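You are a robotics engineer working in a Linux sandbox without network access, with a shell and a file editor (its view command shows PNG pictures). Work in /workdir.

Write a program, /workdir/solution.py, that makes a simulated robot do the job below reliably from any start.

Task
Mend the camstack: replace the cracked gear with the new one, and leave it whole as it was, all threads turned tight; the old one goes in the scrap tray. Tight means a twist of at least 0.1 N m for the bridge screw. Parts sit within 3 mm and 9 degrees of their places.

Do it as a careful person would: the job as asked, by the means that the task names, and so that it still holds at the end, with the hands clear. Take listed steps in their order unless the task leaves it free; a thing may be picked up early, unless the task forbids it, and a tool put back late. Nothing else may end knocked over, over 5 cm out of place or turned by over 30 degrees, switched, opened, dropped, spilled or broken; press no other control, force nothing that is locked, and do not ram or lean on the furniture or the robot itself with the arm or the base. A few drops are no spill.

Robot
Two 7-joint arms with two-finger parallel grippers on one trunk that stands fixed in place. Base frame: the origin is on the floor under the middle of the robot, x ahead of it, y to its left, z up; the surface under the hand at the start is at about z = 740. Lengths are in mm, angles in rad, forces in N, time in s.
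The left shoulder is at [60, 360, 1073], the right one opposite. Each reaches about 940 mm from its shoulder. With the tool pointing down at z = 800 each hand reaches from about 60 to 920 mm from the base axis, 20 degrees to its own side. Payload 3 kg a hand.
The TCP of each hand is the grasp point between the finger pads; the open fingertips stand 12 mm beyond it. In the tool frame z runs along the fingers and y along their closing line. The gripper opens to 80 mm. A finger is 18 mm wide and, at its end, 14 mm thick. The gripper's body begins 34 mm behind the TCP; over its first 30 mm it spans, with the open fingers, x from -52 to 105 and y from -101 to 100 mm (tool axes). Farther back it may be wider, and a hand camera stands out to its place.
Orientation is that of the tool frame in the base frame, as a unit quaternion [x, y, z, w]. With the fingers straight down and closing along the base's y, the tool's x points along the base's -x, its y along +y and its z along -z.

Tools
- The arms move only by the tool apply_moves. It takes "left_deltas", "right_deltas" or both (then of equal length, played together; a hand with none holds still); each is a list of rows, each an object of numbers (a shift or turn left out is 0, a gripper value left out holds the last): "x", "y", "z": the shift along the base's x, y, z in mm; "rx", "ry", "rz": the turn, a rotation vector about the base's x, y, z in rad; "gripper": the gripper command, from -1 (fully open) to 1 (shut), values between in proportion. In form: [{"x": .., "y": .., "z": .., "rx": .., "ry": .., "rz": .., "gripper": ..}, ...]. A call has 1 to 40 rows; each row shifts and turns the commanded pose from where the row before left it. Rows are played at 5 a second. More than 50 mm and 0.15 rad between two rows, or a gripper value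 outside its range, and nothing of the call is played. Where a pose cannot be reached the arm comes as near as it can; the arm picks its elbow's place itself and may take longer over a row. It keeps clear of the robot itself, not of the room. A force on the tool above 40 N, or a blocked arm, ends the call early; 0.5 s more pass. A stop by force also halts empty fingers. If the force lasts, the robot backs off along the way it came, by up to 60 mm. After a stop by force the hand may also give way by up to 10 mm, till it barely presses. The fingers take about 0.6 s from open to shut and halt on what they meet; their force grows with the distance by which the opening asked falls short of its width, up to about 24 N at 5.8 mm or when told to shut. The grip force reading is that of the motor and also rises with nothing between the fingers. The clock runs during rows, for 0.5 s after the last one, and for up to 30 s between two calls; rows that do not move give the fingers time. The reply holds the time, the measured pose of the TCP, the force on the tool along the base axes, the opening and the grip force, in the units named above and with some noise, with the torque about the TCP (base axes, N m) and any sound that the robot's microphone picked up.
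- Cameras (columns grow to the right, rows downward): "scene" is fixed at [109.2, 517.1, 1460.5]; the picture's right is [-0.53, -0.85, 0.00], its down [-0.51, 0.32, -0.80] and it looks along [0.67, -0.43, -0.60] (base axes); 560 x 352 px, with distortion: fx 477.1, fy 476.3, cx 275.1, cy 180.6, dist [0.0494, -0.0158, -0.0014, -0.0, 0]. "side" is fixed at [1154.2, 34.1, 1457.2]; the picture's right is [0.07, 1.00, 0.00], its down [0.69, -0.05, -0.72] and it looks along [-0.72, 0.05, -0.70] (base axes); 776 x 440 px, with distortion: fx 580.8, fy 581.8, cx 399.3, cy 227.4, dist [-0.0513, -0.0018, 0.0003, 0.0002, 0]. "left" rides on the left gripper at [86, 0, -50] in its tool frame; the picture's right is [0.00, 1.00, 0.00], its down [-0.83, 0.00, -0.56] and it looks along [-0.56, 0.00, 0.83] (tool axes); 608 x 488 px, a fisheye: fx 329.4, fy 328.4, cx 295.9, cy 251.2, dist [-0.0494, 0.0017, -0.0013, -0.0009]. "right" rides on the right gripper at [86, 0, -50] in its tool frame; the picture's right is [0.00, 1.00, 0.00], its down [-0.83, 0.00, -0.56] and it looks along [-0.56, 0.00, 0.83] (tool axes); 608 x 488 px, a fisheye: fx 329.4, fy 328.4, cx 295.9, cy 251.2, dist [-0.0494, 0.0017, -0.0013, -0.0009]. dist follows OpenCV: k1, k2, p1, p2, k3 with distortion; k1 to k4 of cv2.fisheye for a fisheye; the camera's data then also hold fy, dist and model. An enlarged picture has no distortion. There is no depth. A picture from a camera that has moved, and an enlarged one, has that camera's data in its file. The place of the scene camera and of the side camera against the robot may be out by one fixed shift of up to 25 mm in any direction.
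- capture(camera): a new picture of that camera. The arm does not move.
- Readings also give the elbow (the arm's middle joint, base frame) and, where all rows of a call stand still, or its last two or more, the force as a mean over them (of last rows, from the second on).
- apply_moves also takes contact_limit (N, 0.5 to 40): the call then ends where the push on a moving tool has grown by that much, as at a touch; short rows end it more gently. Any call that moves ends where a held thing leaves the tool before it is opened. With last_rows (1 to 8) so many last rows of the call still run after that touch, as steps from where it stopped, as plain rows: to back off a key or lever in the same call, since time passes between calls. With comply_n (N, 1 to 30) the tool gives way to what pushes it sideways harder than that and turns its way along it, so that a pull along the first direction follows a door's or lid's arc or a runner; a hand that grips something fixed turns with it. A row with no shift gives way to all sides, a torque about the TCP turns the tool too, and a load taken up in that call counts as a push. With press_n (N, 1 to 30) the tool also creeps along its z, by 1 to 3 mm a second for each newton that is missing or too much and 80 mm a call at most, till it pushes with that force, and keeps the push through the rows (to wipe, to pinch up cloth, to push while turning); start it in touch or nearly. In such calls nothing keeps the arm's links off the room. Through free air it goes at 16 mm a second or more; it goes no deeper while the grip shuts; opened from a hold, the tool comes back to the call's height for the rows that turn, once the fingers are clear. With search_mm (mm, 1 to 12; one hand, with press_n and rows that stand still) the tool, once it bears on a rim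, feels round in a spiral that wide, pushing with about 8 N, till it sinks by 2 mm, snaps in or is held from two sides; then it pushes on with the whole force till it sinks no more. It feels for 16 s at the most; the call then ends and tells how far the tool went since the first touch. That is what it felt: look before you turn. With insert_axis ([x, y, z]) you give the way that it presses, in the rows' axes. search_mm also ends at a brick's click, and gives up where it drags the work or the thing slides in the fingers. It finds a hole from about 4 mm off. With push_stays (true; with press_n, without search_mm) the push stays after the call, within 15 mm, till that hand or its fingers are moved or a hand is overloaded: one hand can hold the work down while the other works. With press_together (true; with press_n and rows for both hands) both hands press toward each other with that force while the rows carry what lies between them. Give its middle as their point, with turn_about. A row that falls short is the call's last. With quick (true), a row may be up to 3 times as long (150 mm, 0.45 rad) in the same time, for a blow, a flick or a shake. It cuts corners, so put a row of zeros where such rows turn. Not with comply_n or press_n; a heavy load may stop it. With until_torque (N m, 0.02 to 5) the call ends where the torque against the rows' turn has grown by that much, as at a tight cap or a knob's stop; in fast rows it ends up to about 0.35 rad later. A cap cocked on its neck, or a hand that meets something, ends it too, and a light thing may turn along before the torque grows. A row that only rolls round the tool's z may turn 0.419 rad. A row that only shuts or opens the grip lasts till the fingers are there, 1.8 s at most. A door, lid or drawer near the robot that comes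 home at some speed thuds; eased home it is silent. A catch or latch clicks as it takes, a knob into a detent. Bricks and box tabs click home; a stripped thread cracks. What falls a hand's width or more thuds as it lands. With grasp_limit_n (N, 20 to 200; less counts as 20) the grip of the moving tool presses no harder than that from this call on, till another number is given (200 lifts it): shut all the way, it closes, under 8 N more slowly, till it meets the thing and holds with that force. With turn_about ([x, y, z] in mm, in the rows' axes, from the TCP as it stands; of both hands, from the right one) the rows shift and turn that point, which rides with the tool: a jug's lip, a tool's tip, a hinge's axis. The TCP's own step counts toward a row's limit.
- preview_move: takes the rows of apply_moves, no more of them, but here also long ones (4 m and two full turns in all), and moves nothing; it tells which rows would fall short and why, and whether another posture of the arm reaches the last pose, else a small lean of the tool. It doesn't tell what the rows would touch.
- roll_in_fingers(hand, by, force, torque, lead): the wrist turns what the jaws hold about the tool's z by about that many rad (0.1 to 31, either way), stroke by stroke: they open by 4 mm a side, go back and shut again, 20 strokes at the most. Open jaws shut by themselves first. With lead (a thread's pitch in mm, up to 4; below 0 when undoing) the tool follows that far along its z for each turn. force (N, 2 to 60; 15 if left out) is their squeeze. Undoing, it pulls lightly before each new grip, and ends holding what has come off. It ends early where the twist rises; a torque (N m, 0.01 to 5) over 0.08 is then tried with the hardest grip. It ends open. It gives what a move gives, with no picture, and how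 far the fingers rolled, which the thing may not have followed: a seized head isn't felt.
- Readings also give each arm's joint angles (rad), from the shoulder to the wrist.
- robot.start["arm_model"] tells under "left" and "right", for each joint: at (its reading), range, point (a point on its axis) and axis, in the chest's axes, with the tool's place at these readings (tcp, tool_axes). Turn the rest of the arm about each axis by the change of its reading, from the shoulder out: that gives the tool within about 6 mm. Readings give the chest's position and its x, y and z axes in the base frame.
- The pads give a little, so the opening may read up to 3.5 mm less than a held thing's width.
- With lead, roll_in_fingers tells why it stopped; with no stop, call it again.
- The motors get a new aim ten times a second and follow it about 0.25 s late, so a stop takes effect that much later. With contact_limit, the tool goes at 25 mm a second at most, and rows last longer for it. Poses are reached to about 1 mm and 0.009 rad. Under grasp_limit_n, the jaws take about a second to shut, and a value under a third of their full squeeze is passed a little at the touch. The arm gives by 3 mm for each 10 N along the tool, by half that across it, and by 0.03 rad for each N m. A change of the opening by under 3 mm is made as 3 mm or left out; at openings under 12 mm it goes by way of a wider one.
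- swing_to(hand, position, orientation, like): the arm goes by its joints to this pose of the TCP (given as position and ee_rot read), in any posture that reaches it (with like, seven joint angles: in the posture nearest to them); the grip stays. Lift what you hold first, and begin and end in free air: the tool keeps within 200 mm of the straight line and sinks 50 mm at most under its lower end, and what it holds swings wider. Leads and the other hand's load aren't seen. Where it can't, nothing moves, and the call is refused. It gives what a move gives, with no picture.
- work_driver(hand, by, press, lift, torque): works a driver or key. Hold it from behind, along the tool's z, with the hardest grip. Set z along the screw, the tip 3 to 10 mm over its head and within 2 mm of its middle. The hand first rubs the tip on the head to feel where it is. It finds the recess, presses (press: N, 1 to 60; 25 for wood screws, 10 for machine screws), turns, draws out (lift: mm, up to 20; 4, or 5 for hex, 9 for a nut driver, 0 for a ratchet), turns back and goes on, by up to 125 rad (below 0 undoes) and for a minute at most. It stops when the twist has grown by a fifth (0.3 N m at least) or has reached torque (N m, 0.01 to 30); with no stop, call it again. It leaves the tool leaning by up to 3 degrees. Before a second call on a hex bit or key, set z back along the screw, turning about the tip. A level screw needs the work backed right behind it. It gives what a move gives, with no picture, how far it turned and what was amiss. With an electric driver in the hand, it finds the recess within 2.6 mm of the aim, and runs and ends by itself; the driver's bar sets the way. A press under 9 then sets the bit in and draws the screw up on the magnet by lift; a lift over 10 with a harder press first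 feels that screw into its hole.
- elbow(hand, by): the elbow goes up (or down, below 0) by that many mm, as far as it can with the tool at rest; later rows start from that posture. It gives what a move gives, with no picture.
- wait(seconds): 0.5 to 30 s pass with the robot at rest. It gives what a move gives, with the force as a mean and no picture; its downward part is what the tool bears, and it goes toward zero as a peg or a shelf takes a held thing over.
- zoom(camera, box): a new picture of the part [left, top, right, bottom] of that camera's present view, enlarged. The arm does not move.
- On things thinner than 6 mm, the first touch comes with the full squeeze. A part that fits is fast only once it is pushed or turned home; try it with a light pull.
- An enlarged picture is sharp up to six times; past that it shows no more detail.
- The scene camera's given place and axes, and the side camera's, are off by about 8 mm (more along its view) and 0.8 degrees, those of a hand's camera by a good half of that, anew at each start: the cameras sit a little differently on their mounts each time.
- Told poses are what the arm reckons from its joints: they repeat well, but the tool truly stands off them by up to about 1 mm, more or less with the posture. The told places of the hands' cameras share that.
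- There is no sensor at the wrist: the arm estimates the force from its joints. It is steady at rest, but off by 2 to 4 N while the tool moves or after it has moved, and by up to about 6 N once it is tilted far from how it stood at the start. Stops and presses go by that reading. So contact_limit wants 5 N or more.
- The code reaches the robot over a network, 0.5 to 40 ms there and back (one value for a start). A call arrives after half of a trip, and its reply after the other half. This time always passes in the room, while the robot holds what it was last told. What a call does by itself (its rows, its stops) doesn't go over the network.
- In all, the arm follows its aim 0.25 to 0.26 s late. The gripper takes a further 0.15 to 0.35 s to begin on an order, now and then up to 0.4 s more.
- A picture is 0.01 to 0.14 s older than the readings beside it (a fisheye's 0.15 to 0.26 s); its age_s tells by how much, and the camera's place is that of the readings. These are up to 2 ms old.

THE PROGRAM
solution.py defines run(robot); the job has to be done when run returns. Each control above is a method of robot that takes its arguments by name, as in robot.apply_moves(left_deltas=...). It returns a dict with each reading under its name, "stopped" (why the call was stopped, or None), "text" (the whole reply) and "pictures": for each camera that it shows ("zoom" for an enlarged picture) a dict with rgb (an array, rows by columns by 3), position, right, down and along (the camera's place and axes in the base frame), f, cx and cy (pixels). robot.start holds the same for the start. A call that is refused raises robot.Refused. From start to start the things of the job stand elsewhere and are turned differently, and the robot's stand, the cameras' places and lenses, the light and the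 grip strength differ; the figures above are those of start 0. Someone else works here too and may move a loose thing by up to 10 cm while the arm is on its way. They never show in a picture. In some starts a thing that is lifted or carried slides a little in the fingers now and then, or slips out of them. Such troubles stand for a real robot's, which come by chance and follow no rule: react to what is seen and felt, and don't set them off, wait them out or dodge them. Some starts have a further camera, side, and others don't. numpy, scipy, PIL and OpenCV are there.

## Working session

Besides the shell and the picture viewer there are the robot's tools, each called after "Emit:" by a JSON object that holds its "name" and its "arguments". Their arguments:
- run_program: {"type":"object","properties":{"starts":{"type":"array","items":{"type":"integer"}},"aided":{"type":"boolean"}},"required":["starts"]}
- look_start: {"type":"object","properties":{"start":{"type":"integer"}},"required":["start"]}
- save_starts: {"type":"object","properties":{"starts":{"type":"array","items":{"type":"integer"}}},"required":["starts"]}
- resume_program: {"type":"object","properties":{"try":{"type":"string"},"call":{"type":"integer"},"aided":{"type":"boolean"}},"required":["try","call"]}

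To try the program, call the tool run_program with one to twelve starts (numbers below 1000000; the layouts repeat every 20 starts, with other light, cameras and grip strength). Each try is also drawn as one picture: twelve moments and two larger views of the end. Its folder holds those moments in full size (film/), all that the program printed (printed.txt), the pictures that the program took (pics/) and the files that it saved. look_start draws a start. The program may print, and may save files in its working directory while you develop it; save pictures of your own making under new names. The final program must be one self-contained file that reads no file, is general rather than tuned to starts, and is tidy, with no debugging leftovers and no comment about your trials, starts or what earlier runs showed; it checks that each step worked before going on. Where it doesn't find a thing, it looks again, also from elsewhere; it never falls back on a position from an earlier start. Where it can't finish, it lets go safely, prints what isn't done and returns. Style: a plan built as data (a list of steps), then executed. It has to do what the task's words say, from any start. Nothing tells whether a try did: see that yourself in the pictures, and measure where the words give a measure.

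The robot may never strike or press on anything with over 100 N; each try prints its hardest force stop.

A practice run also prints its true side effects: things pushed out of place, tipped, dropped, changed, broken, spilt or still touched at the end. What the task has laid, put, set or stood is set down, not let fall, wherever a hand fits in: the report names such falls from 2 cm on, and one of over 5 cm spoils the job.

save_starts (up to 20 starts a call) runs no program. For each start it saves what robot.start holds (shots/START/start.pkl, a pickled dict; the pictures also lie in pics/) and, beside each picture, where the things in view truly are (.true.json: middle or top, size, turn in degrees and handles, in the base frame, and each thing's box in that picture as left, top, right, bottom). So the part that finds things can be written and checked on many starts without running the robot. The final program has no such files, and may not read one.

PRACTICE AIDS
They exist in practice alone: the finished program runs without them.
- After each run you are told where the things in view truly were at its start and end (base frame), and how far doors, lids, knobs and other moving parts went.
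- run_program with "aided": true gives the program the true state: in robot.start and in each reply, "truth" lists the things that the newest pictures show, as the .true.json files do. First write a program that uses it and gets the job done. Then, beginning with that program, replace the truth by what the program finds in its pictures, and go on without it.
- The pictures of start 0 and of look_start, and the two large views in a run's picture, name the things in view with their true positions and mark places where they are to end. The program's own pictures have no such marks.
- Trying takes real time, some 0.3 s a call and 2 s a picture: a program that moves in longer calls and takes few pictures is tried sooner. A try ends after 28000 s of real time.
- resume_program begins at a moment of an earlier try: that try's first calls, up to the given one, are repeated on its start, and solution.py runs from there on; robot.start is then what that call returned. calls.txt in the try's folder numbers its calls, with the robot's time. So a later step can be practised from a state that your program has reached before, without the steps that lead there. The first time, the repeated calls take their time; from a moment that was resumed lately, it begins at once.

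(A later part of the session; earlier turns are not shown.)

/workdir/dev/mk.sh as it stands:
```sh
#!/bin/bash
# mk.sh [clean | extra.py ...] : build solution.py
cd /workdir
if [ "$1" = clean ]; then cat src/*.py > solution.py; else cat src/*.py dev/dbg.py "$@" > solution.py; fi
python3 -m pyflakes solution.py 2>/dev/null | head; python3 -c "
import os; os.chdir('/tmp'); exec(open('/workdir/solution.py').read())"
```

```bash
cd /workdir && cat src/f_job.py
```

```text
# ---------------------------------------------------------------- the job

# The height of each part's underside on the camstack.
SEATS = {BRIDGE: BRIDGE_SEAT, OLD_GEAR: GEAR_SEAT, NEW_GEAR: GEAR_SEAT,
         **{cam: GEAR_SEAT + GEAR_HEIGHT + CAM_HEIGHT * level for level, cam in enumerate(reversed(CAMS))}}
TAKE_OFF_GRIPS = {**{shape: FITTING_GRIPS[shape][0] for shape in (BRIDGE, *CAMS)},
                  CAMS[-1]: grip_from_behind(17, CAM_WIDTH), OLD_GEAR: grip_from_behind(12.5, GEAR_WIDTH)}
# Each screw's hole in the bridge and in the block, and how deep its tip goes in before it is turned.
HOLES = {screw: {BRIDGE: np.array([0, side * SCREW_Y, BRIDGE_HEIGHT]), BLOCK: np.array([side * BLOCK_HOLE, 0, BLOCK_HEIGHT])}
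         for screw, side in zip(SCREWS, (1, -1))}
HOLE_DEPTHS = {BRIDGE: BRIDGE_HEIGHT, BLOCK: 8.5}
FINGERTIPS = (0, 0, FINGERTIP)
HANDOVER = tool_pose((560, -20, 950), radians(-70), pi / 2 * heading(radians(110)))
HANDOVER_GAP = pose((0, 0, -80))


class Job(Worker):
    """The steps of the job. After a failure each can be run again."""

    def __init__(self, robot):
        super().__init__(robot)
        self.driver_home = None

    def seat(self, shape):
        return shifted(self.places[CAMSTACK], UP * SEATS[shape])

    def hole(self, screw):
        return carry(self.seat(BRIDGE), HOLES[screw][BRIDGE])

    def feel(self, point, probe):
        """Lower a point of the left tool onto the work near point; returns how much higher it touches."""
        hand = self.left
        self.travel(hand, hand.aimed(point + UP * 14, probe), None if hand.load else 0)
        missed = hand.move(shifted(hand.tool, UP * -22), step=1.5, touch=6)
        height = carry(hand.tool, probe)[2] - point[2]
        self.go(hand, shifted(hand.tool, UP * 8))
        if missed:
            raise Failed("nothing was felt where the work should be")
        return height

    def set_tip_over(self, work, place, spot):
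        """Bring the tip of the left hand's load over a spot of the work, which lies at place.

        The tip's depth is felt beside the spot. Then it is measured against the work in one view.
        """
        hand, beside = self.left, carry(place, spot * (0.5, 0.5, 1))
        self.travel(hand, hand.aimed(beside + UP * 20, hand.tip))
        self.look_at_tip(hand)
        hand.held = shifted(hand.held, UP * self.feel(beside, hand.tip))
        self.look_at_tip(hand)
        place = self.inspect(hand, work, [place], 4, 0.05, least=IN_HAND)
        if place is None:
            raise Failed(f"the {work.name} could not be made out")
        self.go(hand, hand.aimed(carry(place, spot) + UP * 10, hand.tip))
        return place

    def lower_to(self, z, slack, step):
        """Lower the left hand's load, feeling round for the opening if it bears too early; tells whether it went in."""
        hand = self.left
        hand.move(at_height(hand.tool, z), step=step, touch=6)
        if hand.tool[2, 3] > z + slack:
            hand.play([{}] * 10, press_n=8, search_mm=3)
            hand.move(at_height(hand.tool, z), step=step, touch=6)
        self.check_load(hand)
        return hand.tool[2, 3] <= z + slack

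    # ----- getting to know the workplace

    def measure_camstack(self):
        """Feel the camstack's height, then fit its pose and the left camera's to pictures from above."""
        hand, views = self.left, []
        guess = self.places[CAMSTACK]
        self.table = guess[2, 3] + self.feel(carry(guess, (0, SCREW_Y / 2, BRIDGE_TOP)), FINGERTIPS)
        guess = at_height(guess, self.table)
        for height in (25, 70, 140):
            point = carry(guess, (0, 0, BRIDGE_TOP + height))
            self.go(hand, hand.aimed(point, turn=wrap(yaw_of(guess) - pi / 2 - hand.easy_yaw(point))), opening=80)
            views.append(hand.capture())
        place, mount = calibration(views, search(views[1], CAMSTACK, guess, 12, 0.06))
        if min(support(replace(view, mount=mount), CAMSTACK, place) for view in views) < IN_HAND:
            self.find(CAMSTACK)
            raise Failed("the pictures of the camstack do not agree")
        self.places[CAMSTACK], hand.mount = place, mount

    def find_the_rest(self):
        missing = self.survey([LEAFLET, BLOCK, NEW_GEAR, TRAY, DRIVER])
        self.find(*[shape for shape in missing if shape is not LEAFLET])

    def lay_out_new_gear(self):
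        if self.holder(NEW_GEAR):
            self.set_aside(self.holder(NEW_GEAR))
        self.bring_within_reach(NEW_GEAR, [self.left], FITTING_GRIPS[NEW_GEAR])

    # ----- the screwdriver

    def pick(self, hand, shape, grip):
        super().pick(hand, shape, grip)
        if shape is DRIVER and self.driver_home is None:
            self.driver_home = self.on_table(DRIVER, hand.tool @ hand.held)

    def hanging_driver(self):
        """The pose in which the screwdriver goes from hand to hand: tip down in the right one."""
        place = HANDOVER @ self.right.held
        return pose(place[:3, 3], np.cross(place[:3, 0], -UP)) @ pose(-place[:3, 3]) @ place

    def has_driver(self):
        return self.left.load is DRIVER and self.left.grip is WORKING_GRIP

    def take_driver(self):
        """The right hand holds the screwdriver up by its shaft, and the left takes it from behind."""
        left, right = self.hands
        if self.has_driver():
            return
        if left.load:
            self.set_aside(left)
        self.fetch(DRIVER, right, SHAFT_GRIPS)
        self.travel(right, HANDOVER)
        self.look_in_hand(right)
        self.go(right, self.hanging_driver() @ inverse(right.held))
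        place = right.tool @ right.held
        point, across = carry(place, (PALM - DRIVER_END, 0, 0)), atan2(place[1, 1], place[0, 1]) - pi / 2
        tool = left.aimed(point, turn=wrap(across - left.easy_yaw(point), pi))
        self.travel(left, shifted(tool, UP * 65), WORKING_GRIP.opening, alone=False)
        self.go(left, shifted(tool, UP * 55))
        left.move(shifted(tool, UP * -8), step=4, touch=6)
        self.check_load(right)
        if abs(left.tool[2, 3] - point[2]) < 9:
            left.open_to(0)
        if abs(left.width - WORKING_GRIP.width) > 3:
            left.open_to(WORKING_GRIP.opening)
            self.go(left, shifted(tool, UP * 65))
            raise Failed("the left hand did not get hold of the screwdriver")
        left.load, left.held = DRIVER, inverse(left.tool) @ at_height(place, left.tool[2, 3] + PALM - DRIVER_END)
        left.grip, right.load = WORKING_GRIP, None
        right.open_to(30)
        self.go(right, right.tool @ HANDOVER_GAP)

    def give_driver_back(self):
        """The right hand takes the screwdriver by its shaft again and keeps it."""
        left, right = self.hands
        if not self.has_driver():
            return
        right.held = inverse(right.grip.tool)
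        place = self.hanging_driver()
        self.travel(left, place @ inverse(left.held))
        self.look_at_tip(left)
        self.go(left, place @ inverse(left.held))
        tool = place @ right.grip.tool
        self.travel(right, tool @ HANDOVER_GAP, 30, alone=False)
        if right.move(tool, touch=8):
            right.open_to(0)
        if abs(right.width - right.grip.width) > 2:
            right.open_to(30)
            self.go(right, tool @ HANDOVER_GAP)
            self.check_load(left)
            raise Failed("the right hand did not get hold of the screwdriver")
        right.load, left.load = DRIVER, None
        left.open_to(WORKING_GRIP.opening)
        self.go(left, shifted(left.tool, UP * 65))
        self.go(right, tool @ HANDOVER_GAP)
        self.park(left)

    def drive(self, screw, by, torque):
        """Turn a screw with the screwdriver; returns why that stopped."""
        hand = self.left
        self.take_driver()
        self.set_tip_over(BRIDGE, self.seat(BRIDGE), HOLES[screw][BRIDGE])
        if norm(hand.tip[:2]) > 10:
            self.give_driver_back()
            raise Failed("the screwdriver sits askew in the fingers")
        stopped = hand.call("work_driver", hand="left", by=by, press=10, lift=4, torque=torque)["stopped"]
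        self.go(hand, shifted(hand.tool, UP * 30))
        hand.unwind()
        return stopped or ""

    def loosen(self, screw):
        stopped = self.drive(screw, -3, 1.0)
        if stopped:
            raise Failed(f"the {screw.name} was not loosened ({stopped})")

    def tighten(self, screw):
        stopped = self.drive(screw, 9, 0.3)
        if "twist" not in stopped:
            raise Failed(f"the {screw.name} is not tight yet ({stopped or 'it still turns'})")

    def put_driver_home(self):
        """Lay the screwdriver where it was, or a little nearer if that is beyond the reach."""
        self.give_driver_back()
        home = self.driver_home
        nearer = self.right.bearing(home[:3, 3]) + pi
        self.deliver(DRIVER, [[home]] + [[shifted(home, (*distance * heading(nearer + turn), 0))
                                          for turn in (0, -0.6, 0.6, -1.2, 1.2)] for distance in (14, 28)])

    # ----- the screws between the fingers

    def screw_height(self, screw):
        """How far the screw stands above its seat, as the fingertips feel it."""
        height = self.feel(self.hole(screw) + UP * HEAD_HEIGHT, FINGERTIPS)
        if height < -HEAD_HEIGHT / 2:
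            raise Failed(f"the {screw.name} is not in its hole")
        return height

    def roll_screw(self, screw, height, **how):
        """Take the head with the fingertips and roll it; if it comes out, the hand keeps it."""
        hand = self.left
        tool = hand.aimed(self.hole(screw) + UP * max(height - 1, 0.9), FINGERTIPS)
        self.go(hand, shifted(tool, UP * 8), opening=SCREW_GRIP.opening)
        hand.move(tool, step=2, touch=6)
        if "come off" in (hand.call("roll_in_fingers", hand="left", **how)["stopped"] or ""):
            self.places.pop(screw, None)
            hand.load, hand.grip, hand.held = screw, SCREW_GRIP, inverse(SCREW_GRIP.tool)
        else:
            hand.open_to(SCREW_GRIP.opening)
        self.go(hand, shifted(hand.tool, UP * 25), step=6)
        hand.unwind()

    def unscrew(self, screw):
        """Turn a loosened screw out of its thread."""
        before = -PITCH
        for _ in range(5):
            height = self.screw_height(screw)
            if height < min(before + PITCH / 2, 3):
                self.loosen(screw)
                break
            self.roll_screw(screw, height, by=-31, force=25, lead=-PITCH)
            if self.left.load is screw:
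                return
            before = height
        raise Failed(f"the {screw.name} has not come out")

    def standing(self, screw, work, place):
        """The pose of a screw that stands in its hole in the work."""
        tip = carry(place, HOLES[screw][work] - UP * HOLE_DEPTHS[work])
        return flat_pose(tip, self.left.easy_yaw(tip))

    def stands_in(self, screw, work):
        return screw in self.places and work in self.places and \
            norm((self.places[screw] - self.standing(screw, work, self.places[work]))[:3, 3]) < 5

    def stand_in(self, screw, work):
        """Set the screw in the left hand into its hole in the work."""
        hand = self.left
        if work is BLOCK:
            self.travel(hand, hand.aimed(self.places[BLOCK][:3, 3] + UP * HOVER))
            self.look_again(hand, BLOCK)
        self.places[work] = self.set_tip_over(work, self.places[work], HOLES[screw][work])
        z = hand.tool[2, 3] - 10 - HOLE_DEPTHS[work]
        if not self.lower_to(z - 4, 6, step=1.5) or hand.tool[2, 3] < z - 1.5:
            self.go(hand, at_height(hand.tool, z + 30), step=6)
            raise Failed(f"the {screw.name} does not go into the {work.name}")
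        self.let_go(hand)
        self.places[screw] = self.standing(screw, work, self.places[work])

    def take_out(self, screw):
        """Unscrew a screw and stand it in the block."""
        self.give_driver_back()
        self.find(*self.strayed)
        if not self.stands_in(screw, BLOCK):
            if self.left.load is not screw:
                self.unscrew(screw)
            self.stand_in(screw, BLOCK)
        self.look_again(self.left, screw)

    def put_in(self, screw):
        """Take a screw from the block and stand it in the bridge."""
        self.find(*self.strayed)
        if not self.stands_in(screw, BRIDGE):
            if self.left.load is not screw:
                self.pick(self.left, screw, SCREW_GRIP)
                self.go(self.left, shifted(self.left.tool, UP * 25), step=6)
            self.stand_in(screw, BRIDGE)
        self.screw_height(screw)

    def run_in(self, screw):
        """Turn a screw down till less than a turn is left."""
        for _ in range(5):
            height = self.screw_height(screw)
            if height < PITCH:
                return
            self.roll_screw(screw, height, by=min(31, 2 * pi * height / PITCH + 3), force=15, lead=PITCH, torque=0.05)
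        raise Failed(f"the {screw.name} does not go in")

    # ----- the parts on the shaft

    def is_seated(self, shape):
        return shape in self.places and norm((self.places[shape] - self.seat(shape))[:3, 3]) < 4

    def find(self, *shapes):
        """A part that is missed near the shaft or over the tray is first looked for there."""
        super().find(*[shape for shape in shapes if not (self.spot_on_shaft(shape) or self.spot_in_tray(shape))])

    def spot_near(self, hand, shape, seen_as, guesses, reach):
        self.travel(hand, hand.aimed(guesses[0][:3, 3] + UP * (HOVER + 25)), None if hand.load else 80)
        place = self.inspect(hand, seen_as, guesses, reach, shape.period / 2, least=IN_HAND)
        if place is not None:
            self.places[shape] = place
            self.strayed.discard(shape)
        return place is not None

    def was_near(self, shape, other):
        return shape in self.places and norm((self.places[shape] - self.places[other])[:2, 3]) < 70

    def spot_on_shaft(self, shape):
        if shape not in SEATS or not self.was_near(shape, CAMSTACK):
            return False
        guesses = [at_height(self.seat(shape), self.table + z) for z in (SEATS[shape], SHOULDER, BRIDGE_TOP)]
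        return self.spot_near(self.left, shape, shape.mounted or shape, guesses, 3)

    def spot_in_tray(self, shape):
        if shape is not OLD_GEAR or not self.was_near(shape, TRAY):
            return False
        return self.spot_near(self.right, shape, shape, [shifted(self.places[TRAY], UP * TRAY_FLOOR)], 28)

    def take_off(self, shape):
        hand = self.left
        if shape not in self.places and hand.load is not shape:
            self.places[shape] = self.seat(shape)
        self.find(*self.strayed)
        if hand.load is not shape and not self.is_loose(shape):
            self.pick(hand, shape, TAKE_OFF_GRIPS[shape] if self.is_seated(shape) else ANY_GRIPS[shape][0])
            self.go(hand, shifted(hand.tool, UP * (BRIDGE_TOP + 12 - SEATS[shape])), step=6)
        if hand.load is shape:
            self.set_aside(hand)

    def put_on(self, shape):
        """Lower a part over the shaft as far as the palm allows, and let it slide onto its seat."""
        hand = self.left
        self.find(*self.strayed)
        if self.is_seated(shape):
            return
        self.fetch(shape, hand, FITTING_GRIPS[shape])
        seats = [self.seat(shape) @ flat_pose((0, 0, 0), turn * pi / 2) for turn in range(4 if shape is NEW_GEAR else 1)]
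        seat = min(seats, key=lambda place: abs(wrap(yaw_and_lean(place @ inverse(hand.held))[0] + pi / 2)))
        above = at_height(seat, self.table + BRIDGE_TOP + 9)
        self.travel(hand, above @ inverse(hand.held))
        self.look_in_hand(hand)
        self.go(hand, above @ inverse(hand.held))
        tool = seat @ inverse(hand.held)
        lowest = max(tool[2, 3] - 1, self.table + BRIDGE_TOP - PALM + 1.5)
        if not self.lower_to(lowest, 3, step=3):
            self.go(hand, above @ inverse(hand.held), step=10)
            self.set_aside(hand)
            raise Failed(f"the {shape.name} does not go onto the shaft")
        self.let_go(hand)
        self.places[shape] = seat
        self.look_again(hand, shape)
        if not self.is_seated(shape):
            raise Failed(f"the {shape.name} is not on its seat")

    def scrap_old_gear(self):
        self.find(TRAY, *self.strayed - {TRAY})
        if not self.is_scrapped():
            floor = shifted(self.places[TRAY], UP * TRAY_FLOOR)
            self.deliver(OLD_GEAR, [[floor @ flat_pose((0, 0, 0), yaw) for yaw in np.radians(ALL_ROUND)]])
            self.find(TRAY)
        if not self.is_scrapped():
            raise Failed("the cracked gear does not lie in the tray")

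    def is_scrapped(self):
        return OLD_GEAR in self.places and abs(carry(inverse(self.places[TRAY]), self.places[OLD_GEAR][:3, 3])).max() < 30

    # ----- the end

    def check_screws(self):
        for screw in SCREWS:
            if self.screw_height(screw) > 0.7:
                raise Failed(f"the {screw.name} stands above its seat")


PLAN = [
    ("calibrate the left camera", Job.calibrate, "left"),
    ("calibrate the right camera", Job.calibrate, "right"),
    ("find the camstack", Job.find, CAMSTACK),
    ("measure the camstack", Job.measure_camstack),
    ("find the other things", Job.find_the_rest),
    ("lay out the new gear", Job.lay_out_new_gear),
    *[(f"loosen the {screw.name}", Job.loosen, screw) for screw in SCREWS],
    *[(f"take out the {screw.name}", Job.take_out, screw) for screw in SCREWS],
    *[(f"take off the {part.name}", Job.take_off, part) for part in (BRIDGE, *CAMS, OLD_GEAR)],
    *[(f"put on the {part.name}", Job.put_on, part) for part in (NEW_GEAR, *reversed(CAMS), BRIDGE)],
    *[(f"put in the {screw.name}", Job.put_in, screw) for screw in SCREWS],
    *[(f"run in the {screw.name}", Job.run_in, screw) for screw in SCREWS],
    *[(f"tighten the {screw.name}", Job.tighten, screw) for screw in SCREWS],
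    ("put the screwdriver back", Job.put_driver_home),
    ("put the cracked gear in the scrap tray", Job.scrap_old_gear),
    ("check that the screws are down", Job.check_screws),
    ("move the hands clear", Job.clear_hands),
]
WINDING_UP = [("pass the screwdriver back", Job.give_driver_back), ("lay down what the hands hold", Job.empty_hands),
              ("move the hands clear", Job.clear_hands)]
TRIES = 6


def attempt(robot, job, text, action, *arguments):
    """Run one step, again after each failure; tells whether it was done."""
    for _ in range(TRIES):
        try:
            action(job, *arguments)
            return True
        except (Failed, robot.Refused) as trouble:
            print(f"{text}: {trouble}")
    return False


def run(robot):
    job = Job(robot)
    for number, step in enumerate(PLAN):
        if not attempt(robot, job, *step):
            for last_step in WINDING_UP:
                attempt(robot, job, *last_step)
            print("Not done: " + "; ".join(text for text, *_ in PLAN[number:-1]))
            return
    print("The camstack is mended.")
```

```bash
cd /workdir && cat dev/dbg.py dev/res.py dev/s.py; dev/mk.sh
```

```text
# ================================================================ DEV ONLY
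import builtins,pickle,os,traceback
np.set_printoptions(precision=2,suppress=True,linewidth=220)
LOG=open('log.txt','w'); DBG=dict(n=0,T={},job=None,calls=0)
def log(*a): builtins.print(*a,file=LOG,flush=True)
TN={'left screw':'bridge screw','right screw':'bridge screw','held screw':'bridge screw','bit':'cross screwdriver','camstack':'bearing bridge','screwdriver':'cross screwdriver','bridge':'bearing bridge','blue cam':'blue wave cam','green cam':'green blind hem cam','yellow cam':'yellow scallop cam','red cam':'red zigzag cam'}
def pp(F): return '(%.1f %.1f %.1f y%.1f)'%(*F[:3,3],np.degrees(yaw_of(F)))
def tp(F):
    y,l=yaw_and_lean(F); return '(%.1f %.1f %.1f y%.1f l%.1f)'%(*F[:3,3],np.degrees(y),np.degrees(norm(l)))
def tr(name):
    t=[t for t in DBG['T'] if t['name']==TN.get(name,name)]
    return ' '.join('T%s y%.0f t%s'%(x['centre'],x['yaw'],x['tilt']) for x in t)
_call=Hand.call
def call(s,control,**k):
    r=_call(s,control,**k); DBG['calls']+=1
    if 'truth' in r and control in('zoom','capture'): DBG['T']=r['truth']
    if control in('work_driver','roll_in_fingers','swing_to') or 'search_mm' in k:
        log('  #%d'%DBG['calls'],control,{a:b for a,b in k.items() if 'deltas' not in a},'t',r['time_s'],tp(s.tool),'w',s.width,'|',r['stopped'],'|',[l for l in r['text'].split('\n') if not l.startswith(('time_s','left_','right_','chest','left joints','right joints','stopped'))])
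    return r
Hand.call=call
_move=Hand.move
def move(s,goal,**k):
    ok=_move(s,goal,**k); st=s.readings['stopped']; q=np.array(s.readings[s.name+'_joint angles']); R=np.array(s.robot.start['arm_model'][s.name]['range']) if 'arm_model' in s.robot.start else np.array([[-9,9]]*7); m=np.minimum(q-R[:,0],R[:,1]-q)
    if m[:6].min()<0.2: log('        joint',m.argmin()+1,'margin %.2f'%m.min(),q)
    log('      #%d'%DBG['calls'],s.name[0],'mv',tp(goal),'err',(s.tool-goal)[:3,3].round(1),'%.1f'%np.degrees(norm(turn_between(goal,s.tool))),'w',s.width,'F',s.readings[s.name+'_ft_force'],'q',q.round(1),('touch' if 'changed by as much' in st else 'STOP '+st[:110]) if st else '' if ok else 'SHORT '+' | '.join(l for l in s.readings['text'].split('\n') if not l.startswith(('time_s','left_','right_','chest')))[:300])
    return ok
Hand.move=move
def wrapview(name):
    f=getattr(Hand,name)
    def g(s,*a):
        v=f(s,*a); DBG['n']+=1; DBG['v']=v
        p={k:x for k,x in v.picture.items() if k!='rgb'}; p['jpg']=cv2.imencode('.jpg',v.rgb,[1,96])[1]
        pickle.dump(dict(picture=p,mount=s.mount,tool=s.tool,width=s.width,truth=DBG['T'],hand=s.name),open('v%03d.pkl'%DBG['n'],'wb')); return v
    setattr(Hand,name,g)
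wrapview('zoom'); wrapview('capture')
_support=support
def support(view,shape,place):
    q=_support(view,shape,place); DBG.setdefault('fits',[]).append((q,place)); return q
_inspect=Worker.inspect
def inspect(s,hand,shape,guesses,*a,**k):
    DBG['fits']=[]; p=_inspect(s,hand,shape,guesses,*a,**k); guess=guesses[0]
    i=max(range(len(DBG['fits'])),key=lambda i:(DBG['fits'][i][1] is p,DBG['fits'][i][0])); q,pl=DBG['fits'][i]; d=inverse(hand.tool)
    log('    v%03d'%DBG['n'],hand.name[0],'inspect',shape.name,'%.2f'%q,'OK' if p is not None else 'NO',*(['g%d/%d(%.2f)'%(i,len(DBG['fits']),DBG['fits'][0][0])] if len(DBG['fits'])>1 else []),pp(pl),'moved',(pl-guess)[:3,3].round(1),np.degrees(turn_between(guess,pl)).round(1),tr(shape.name),*(['in tool',(d@pl)[:3,3].round(1)] if hand.load is shape or hand.load and hand.load.tip_shape is shape else []))
    pickle.dump(dict(shape=shape.name,guess=guess,place=pl,a=a,k=k),open('i%03d.pkl'%DBG['n'],'wb'))
    return p
Worker.inspect=inspect
_calibration=calibration
def calibration(views,guess):
    p,m=_calibration(views,guess); e=inverse(views[0].mount)@m
    log('    calibration',pp(p),e[:3,3],np.degrees(turn_between(np.eye(4),e)),[round(_support(replace(v,mount=m),CAMSTACK,p),2) for v in views],[round(_support(replace(v,mount=m),PADS,v.tool),2) for v in views],tr('camstack')); return p,m
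_feel=Job.feel
def feel(s,*a):
    h=_feel(s,*a); log('    feel %.2f'%h); return h
Job.feel=feel
_pick=Worker.pick
def pick(s,hand,shape,grip):
    log('   pick',hand.name,shape.name,tp(s.places[shape]@grip.tool)); _pick(s,hand,shape,grip); log('   picked w',hand.width)
Worker.pick=pick
SHAPES={x.name:x for x in (*CAMS,NEW_GEAR,OLD_GEAR,CAMSTACK,BRIDGE,DRIVER,TRAY,BLOCK,LEAFLET,*SCREWS)}
def state(job):
    return dict(table=job.table,places={k.name:v for k,v in job.places.items()},strayed=[k.name for k in job.strayed],extra={k:v for k,v in vars(job).items() if k not in('left','right','hands','table','places','strayed')},
        hands=[dict(load=h.load and h.load.name,grip=h.grip and vars(h.grip),held=h.held,mount=h.mount,lens={k:v for k,v in h.lens.items() if k!='rgb'},size=h.lens['rgb'].shape) for h in job.hands])
_attempt=attempt
def attempt(robot,job,text,action,*a):
    n=[p[0] for p in PLAN].index(text) if text in [p[0] for p in PLAN] else -1
    log('== step',n,text,'t',job.left.readings['time_s'],'call',DBG['calls']); DBG['job']=job
    pickle.dump(state(job),open('state%02d.pkl'%n,'wb'))
    def act(job,*a):
        try: action(job,*a)
        except Exception as e:
            log('!! FAILED',text,':',e,'t',job.left.readings['time_s'])
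            if not isinstance(e,Failed): log(traceback.format_exc())
            raise
    return _attempt(robot,job,text,act,*a)
# res.py RUN_DIR STEP [body.py] : prints dev code that restores the state before STEP and runs body(robot, job) or the rest of the plan
import sys,base64,zlib
d,n=sys.argv[1],int(sys.argv[2])
call=[l.split()[-1] for l in open(f'/workdir/runs/{d}/log.txt') if l.startswith(f'== step {n} ')][0]
print('resume',d,'call',call,file=sys.stderr)
print('import base64,zlib\nST=pickle.loads(zlib.decompress(base64.b64decode(%r)))'%base64.b64encode(zlib.compress(open(f'/workdir/runs/{d}/state{n:02d}.pkl','rb').read())))
print(f'''FIRST={n}; DBG['calls']={call}
def restore(robot):
    r=dict(robot.start)
    if 'left_position' not in r: r=robot.wait(seconds=0.5); DBG['calls']+=1
    class R:
        def __getattr__(s,k): return getattr(robot,k)
    rb=R(); rb.start={{**r,'pictures':{{n:{{**h['lens'],'rgb':np.zeros(h['size'],np.uint8)}} for n,h in zip(('left','right'),ST['hands'])}}}}
    job=Job(rb); job.table=ST['table']; job.places.update({{SHAPES[k]:v for k,v in ST['places'].items()}}); job.strayed={{SHAPES[k] for k in ST['strayed']}}
    vars(job).update(ST['extra'])
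    for hand,h in zip(job.hands,ST['hands']):
        hand.mount,hand.held=h['mount'],h['held']; hand.load=h['load'] and SHAPES[h['load']]
        if h['grip']:
            same=[g for gs in (*FITTING_GRIPS.values(),*ANY_GRIPS.values(),[WORKING_GRIP,SCREW_GRIP]) for g in gs if np.allclose(g.tool,h['grip']['tool']) and g.width==h['grip']['width']]
            hand.grip=same[0] if same else Grip(**h['grip'])
    return job
def body(robot,job):
    for step in PLAN[FIRST:]:
        if not attempt(robot,job,*step): break
def run(robot): body(robot,restore(robot))
''')
if len(sys.argv)>3: print(open(sys.argv[3]).read())
# s.py run cols size start:n[p] ...
exec(open('/workdir/dev/off.py').read())
run,cols,size=sys.argv[1],int(sys.argv[2]),int(sys.argv[3])
sheet([vshow(f"/workdir/runs/{run}_start{a.split(':')[0]}",int(a.split(':')[1].rstrip('p')),size,a.endswith('p')) for a in sys.argv[4:]],cols)
```

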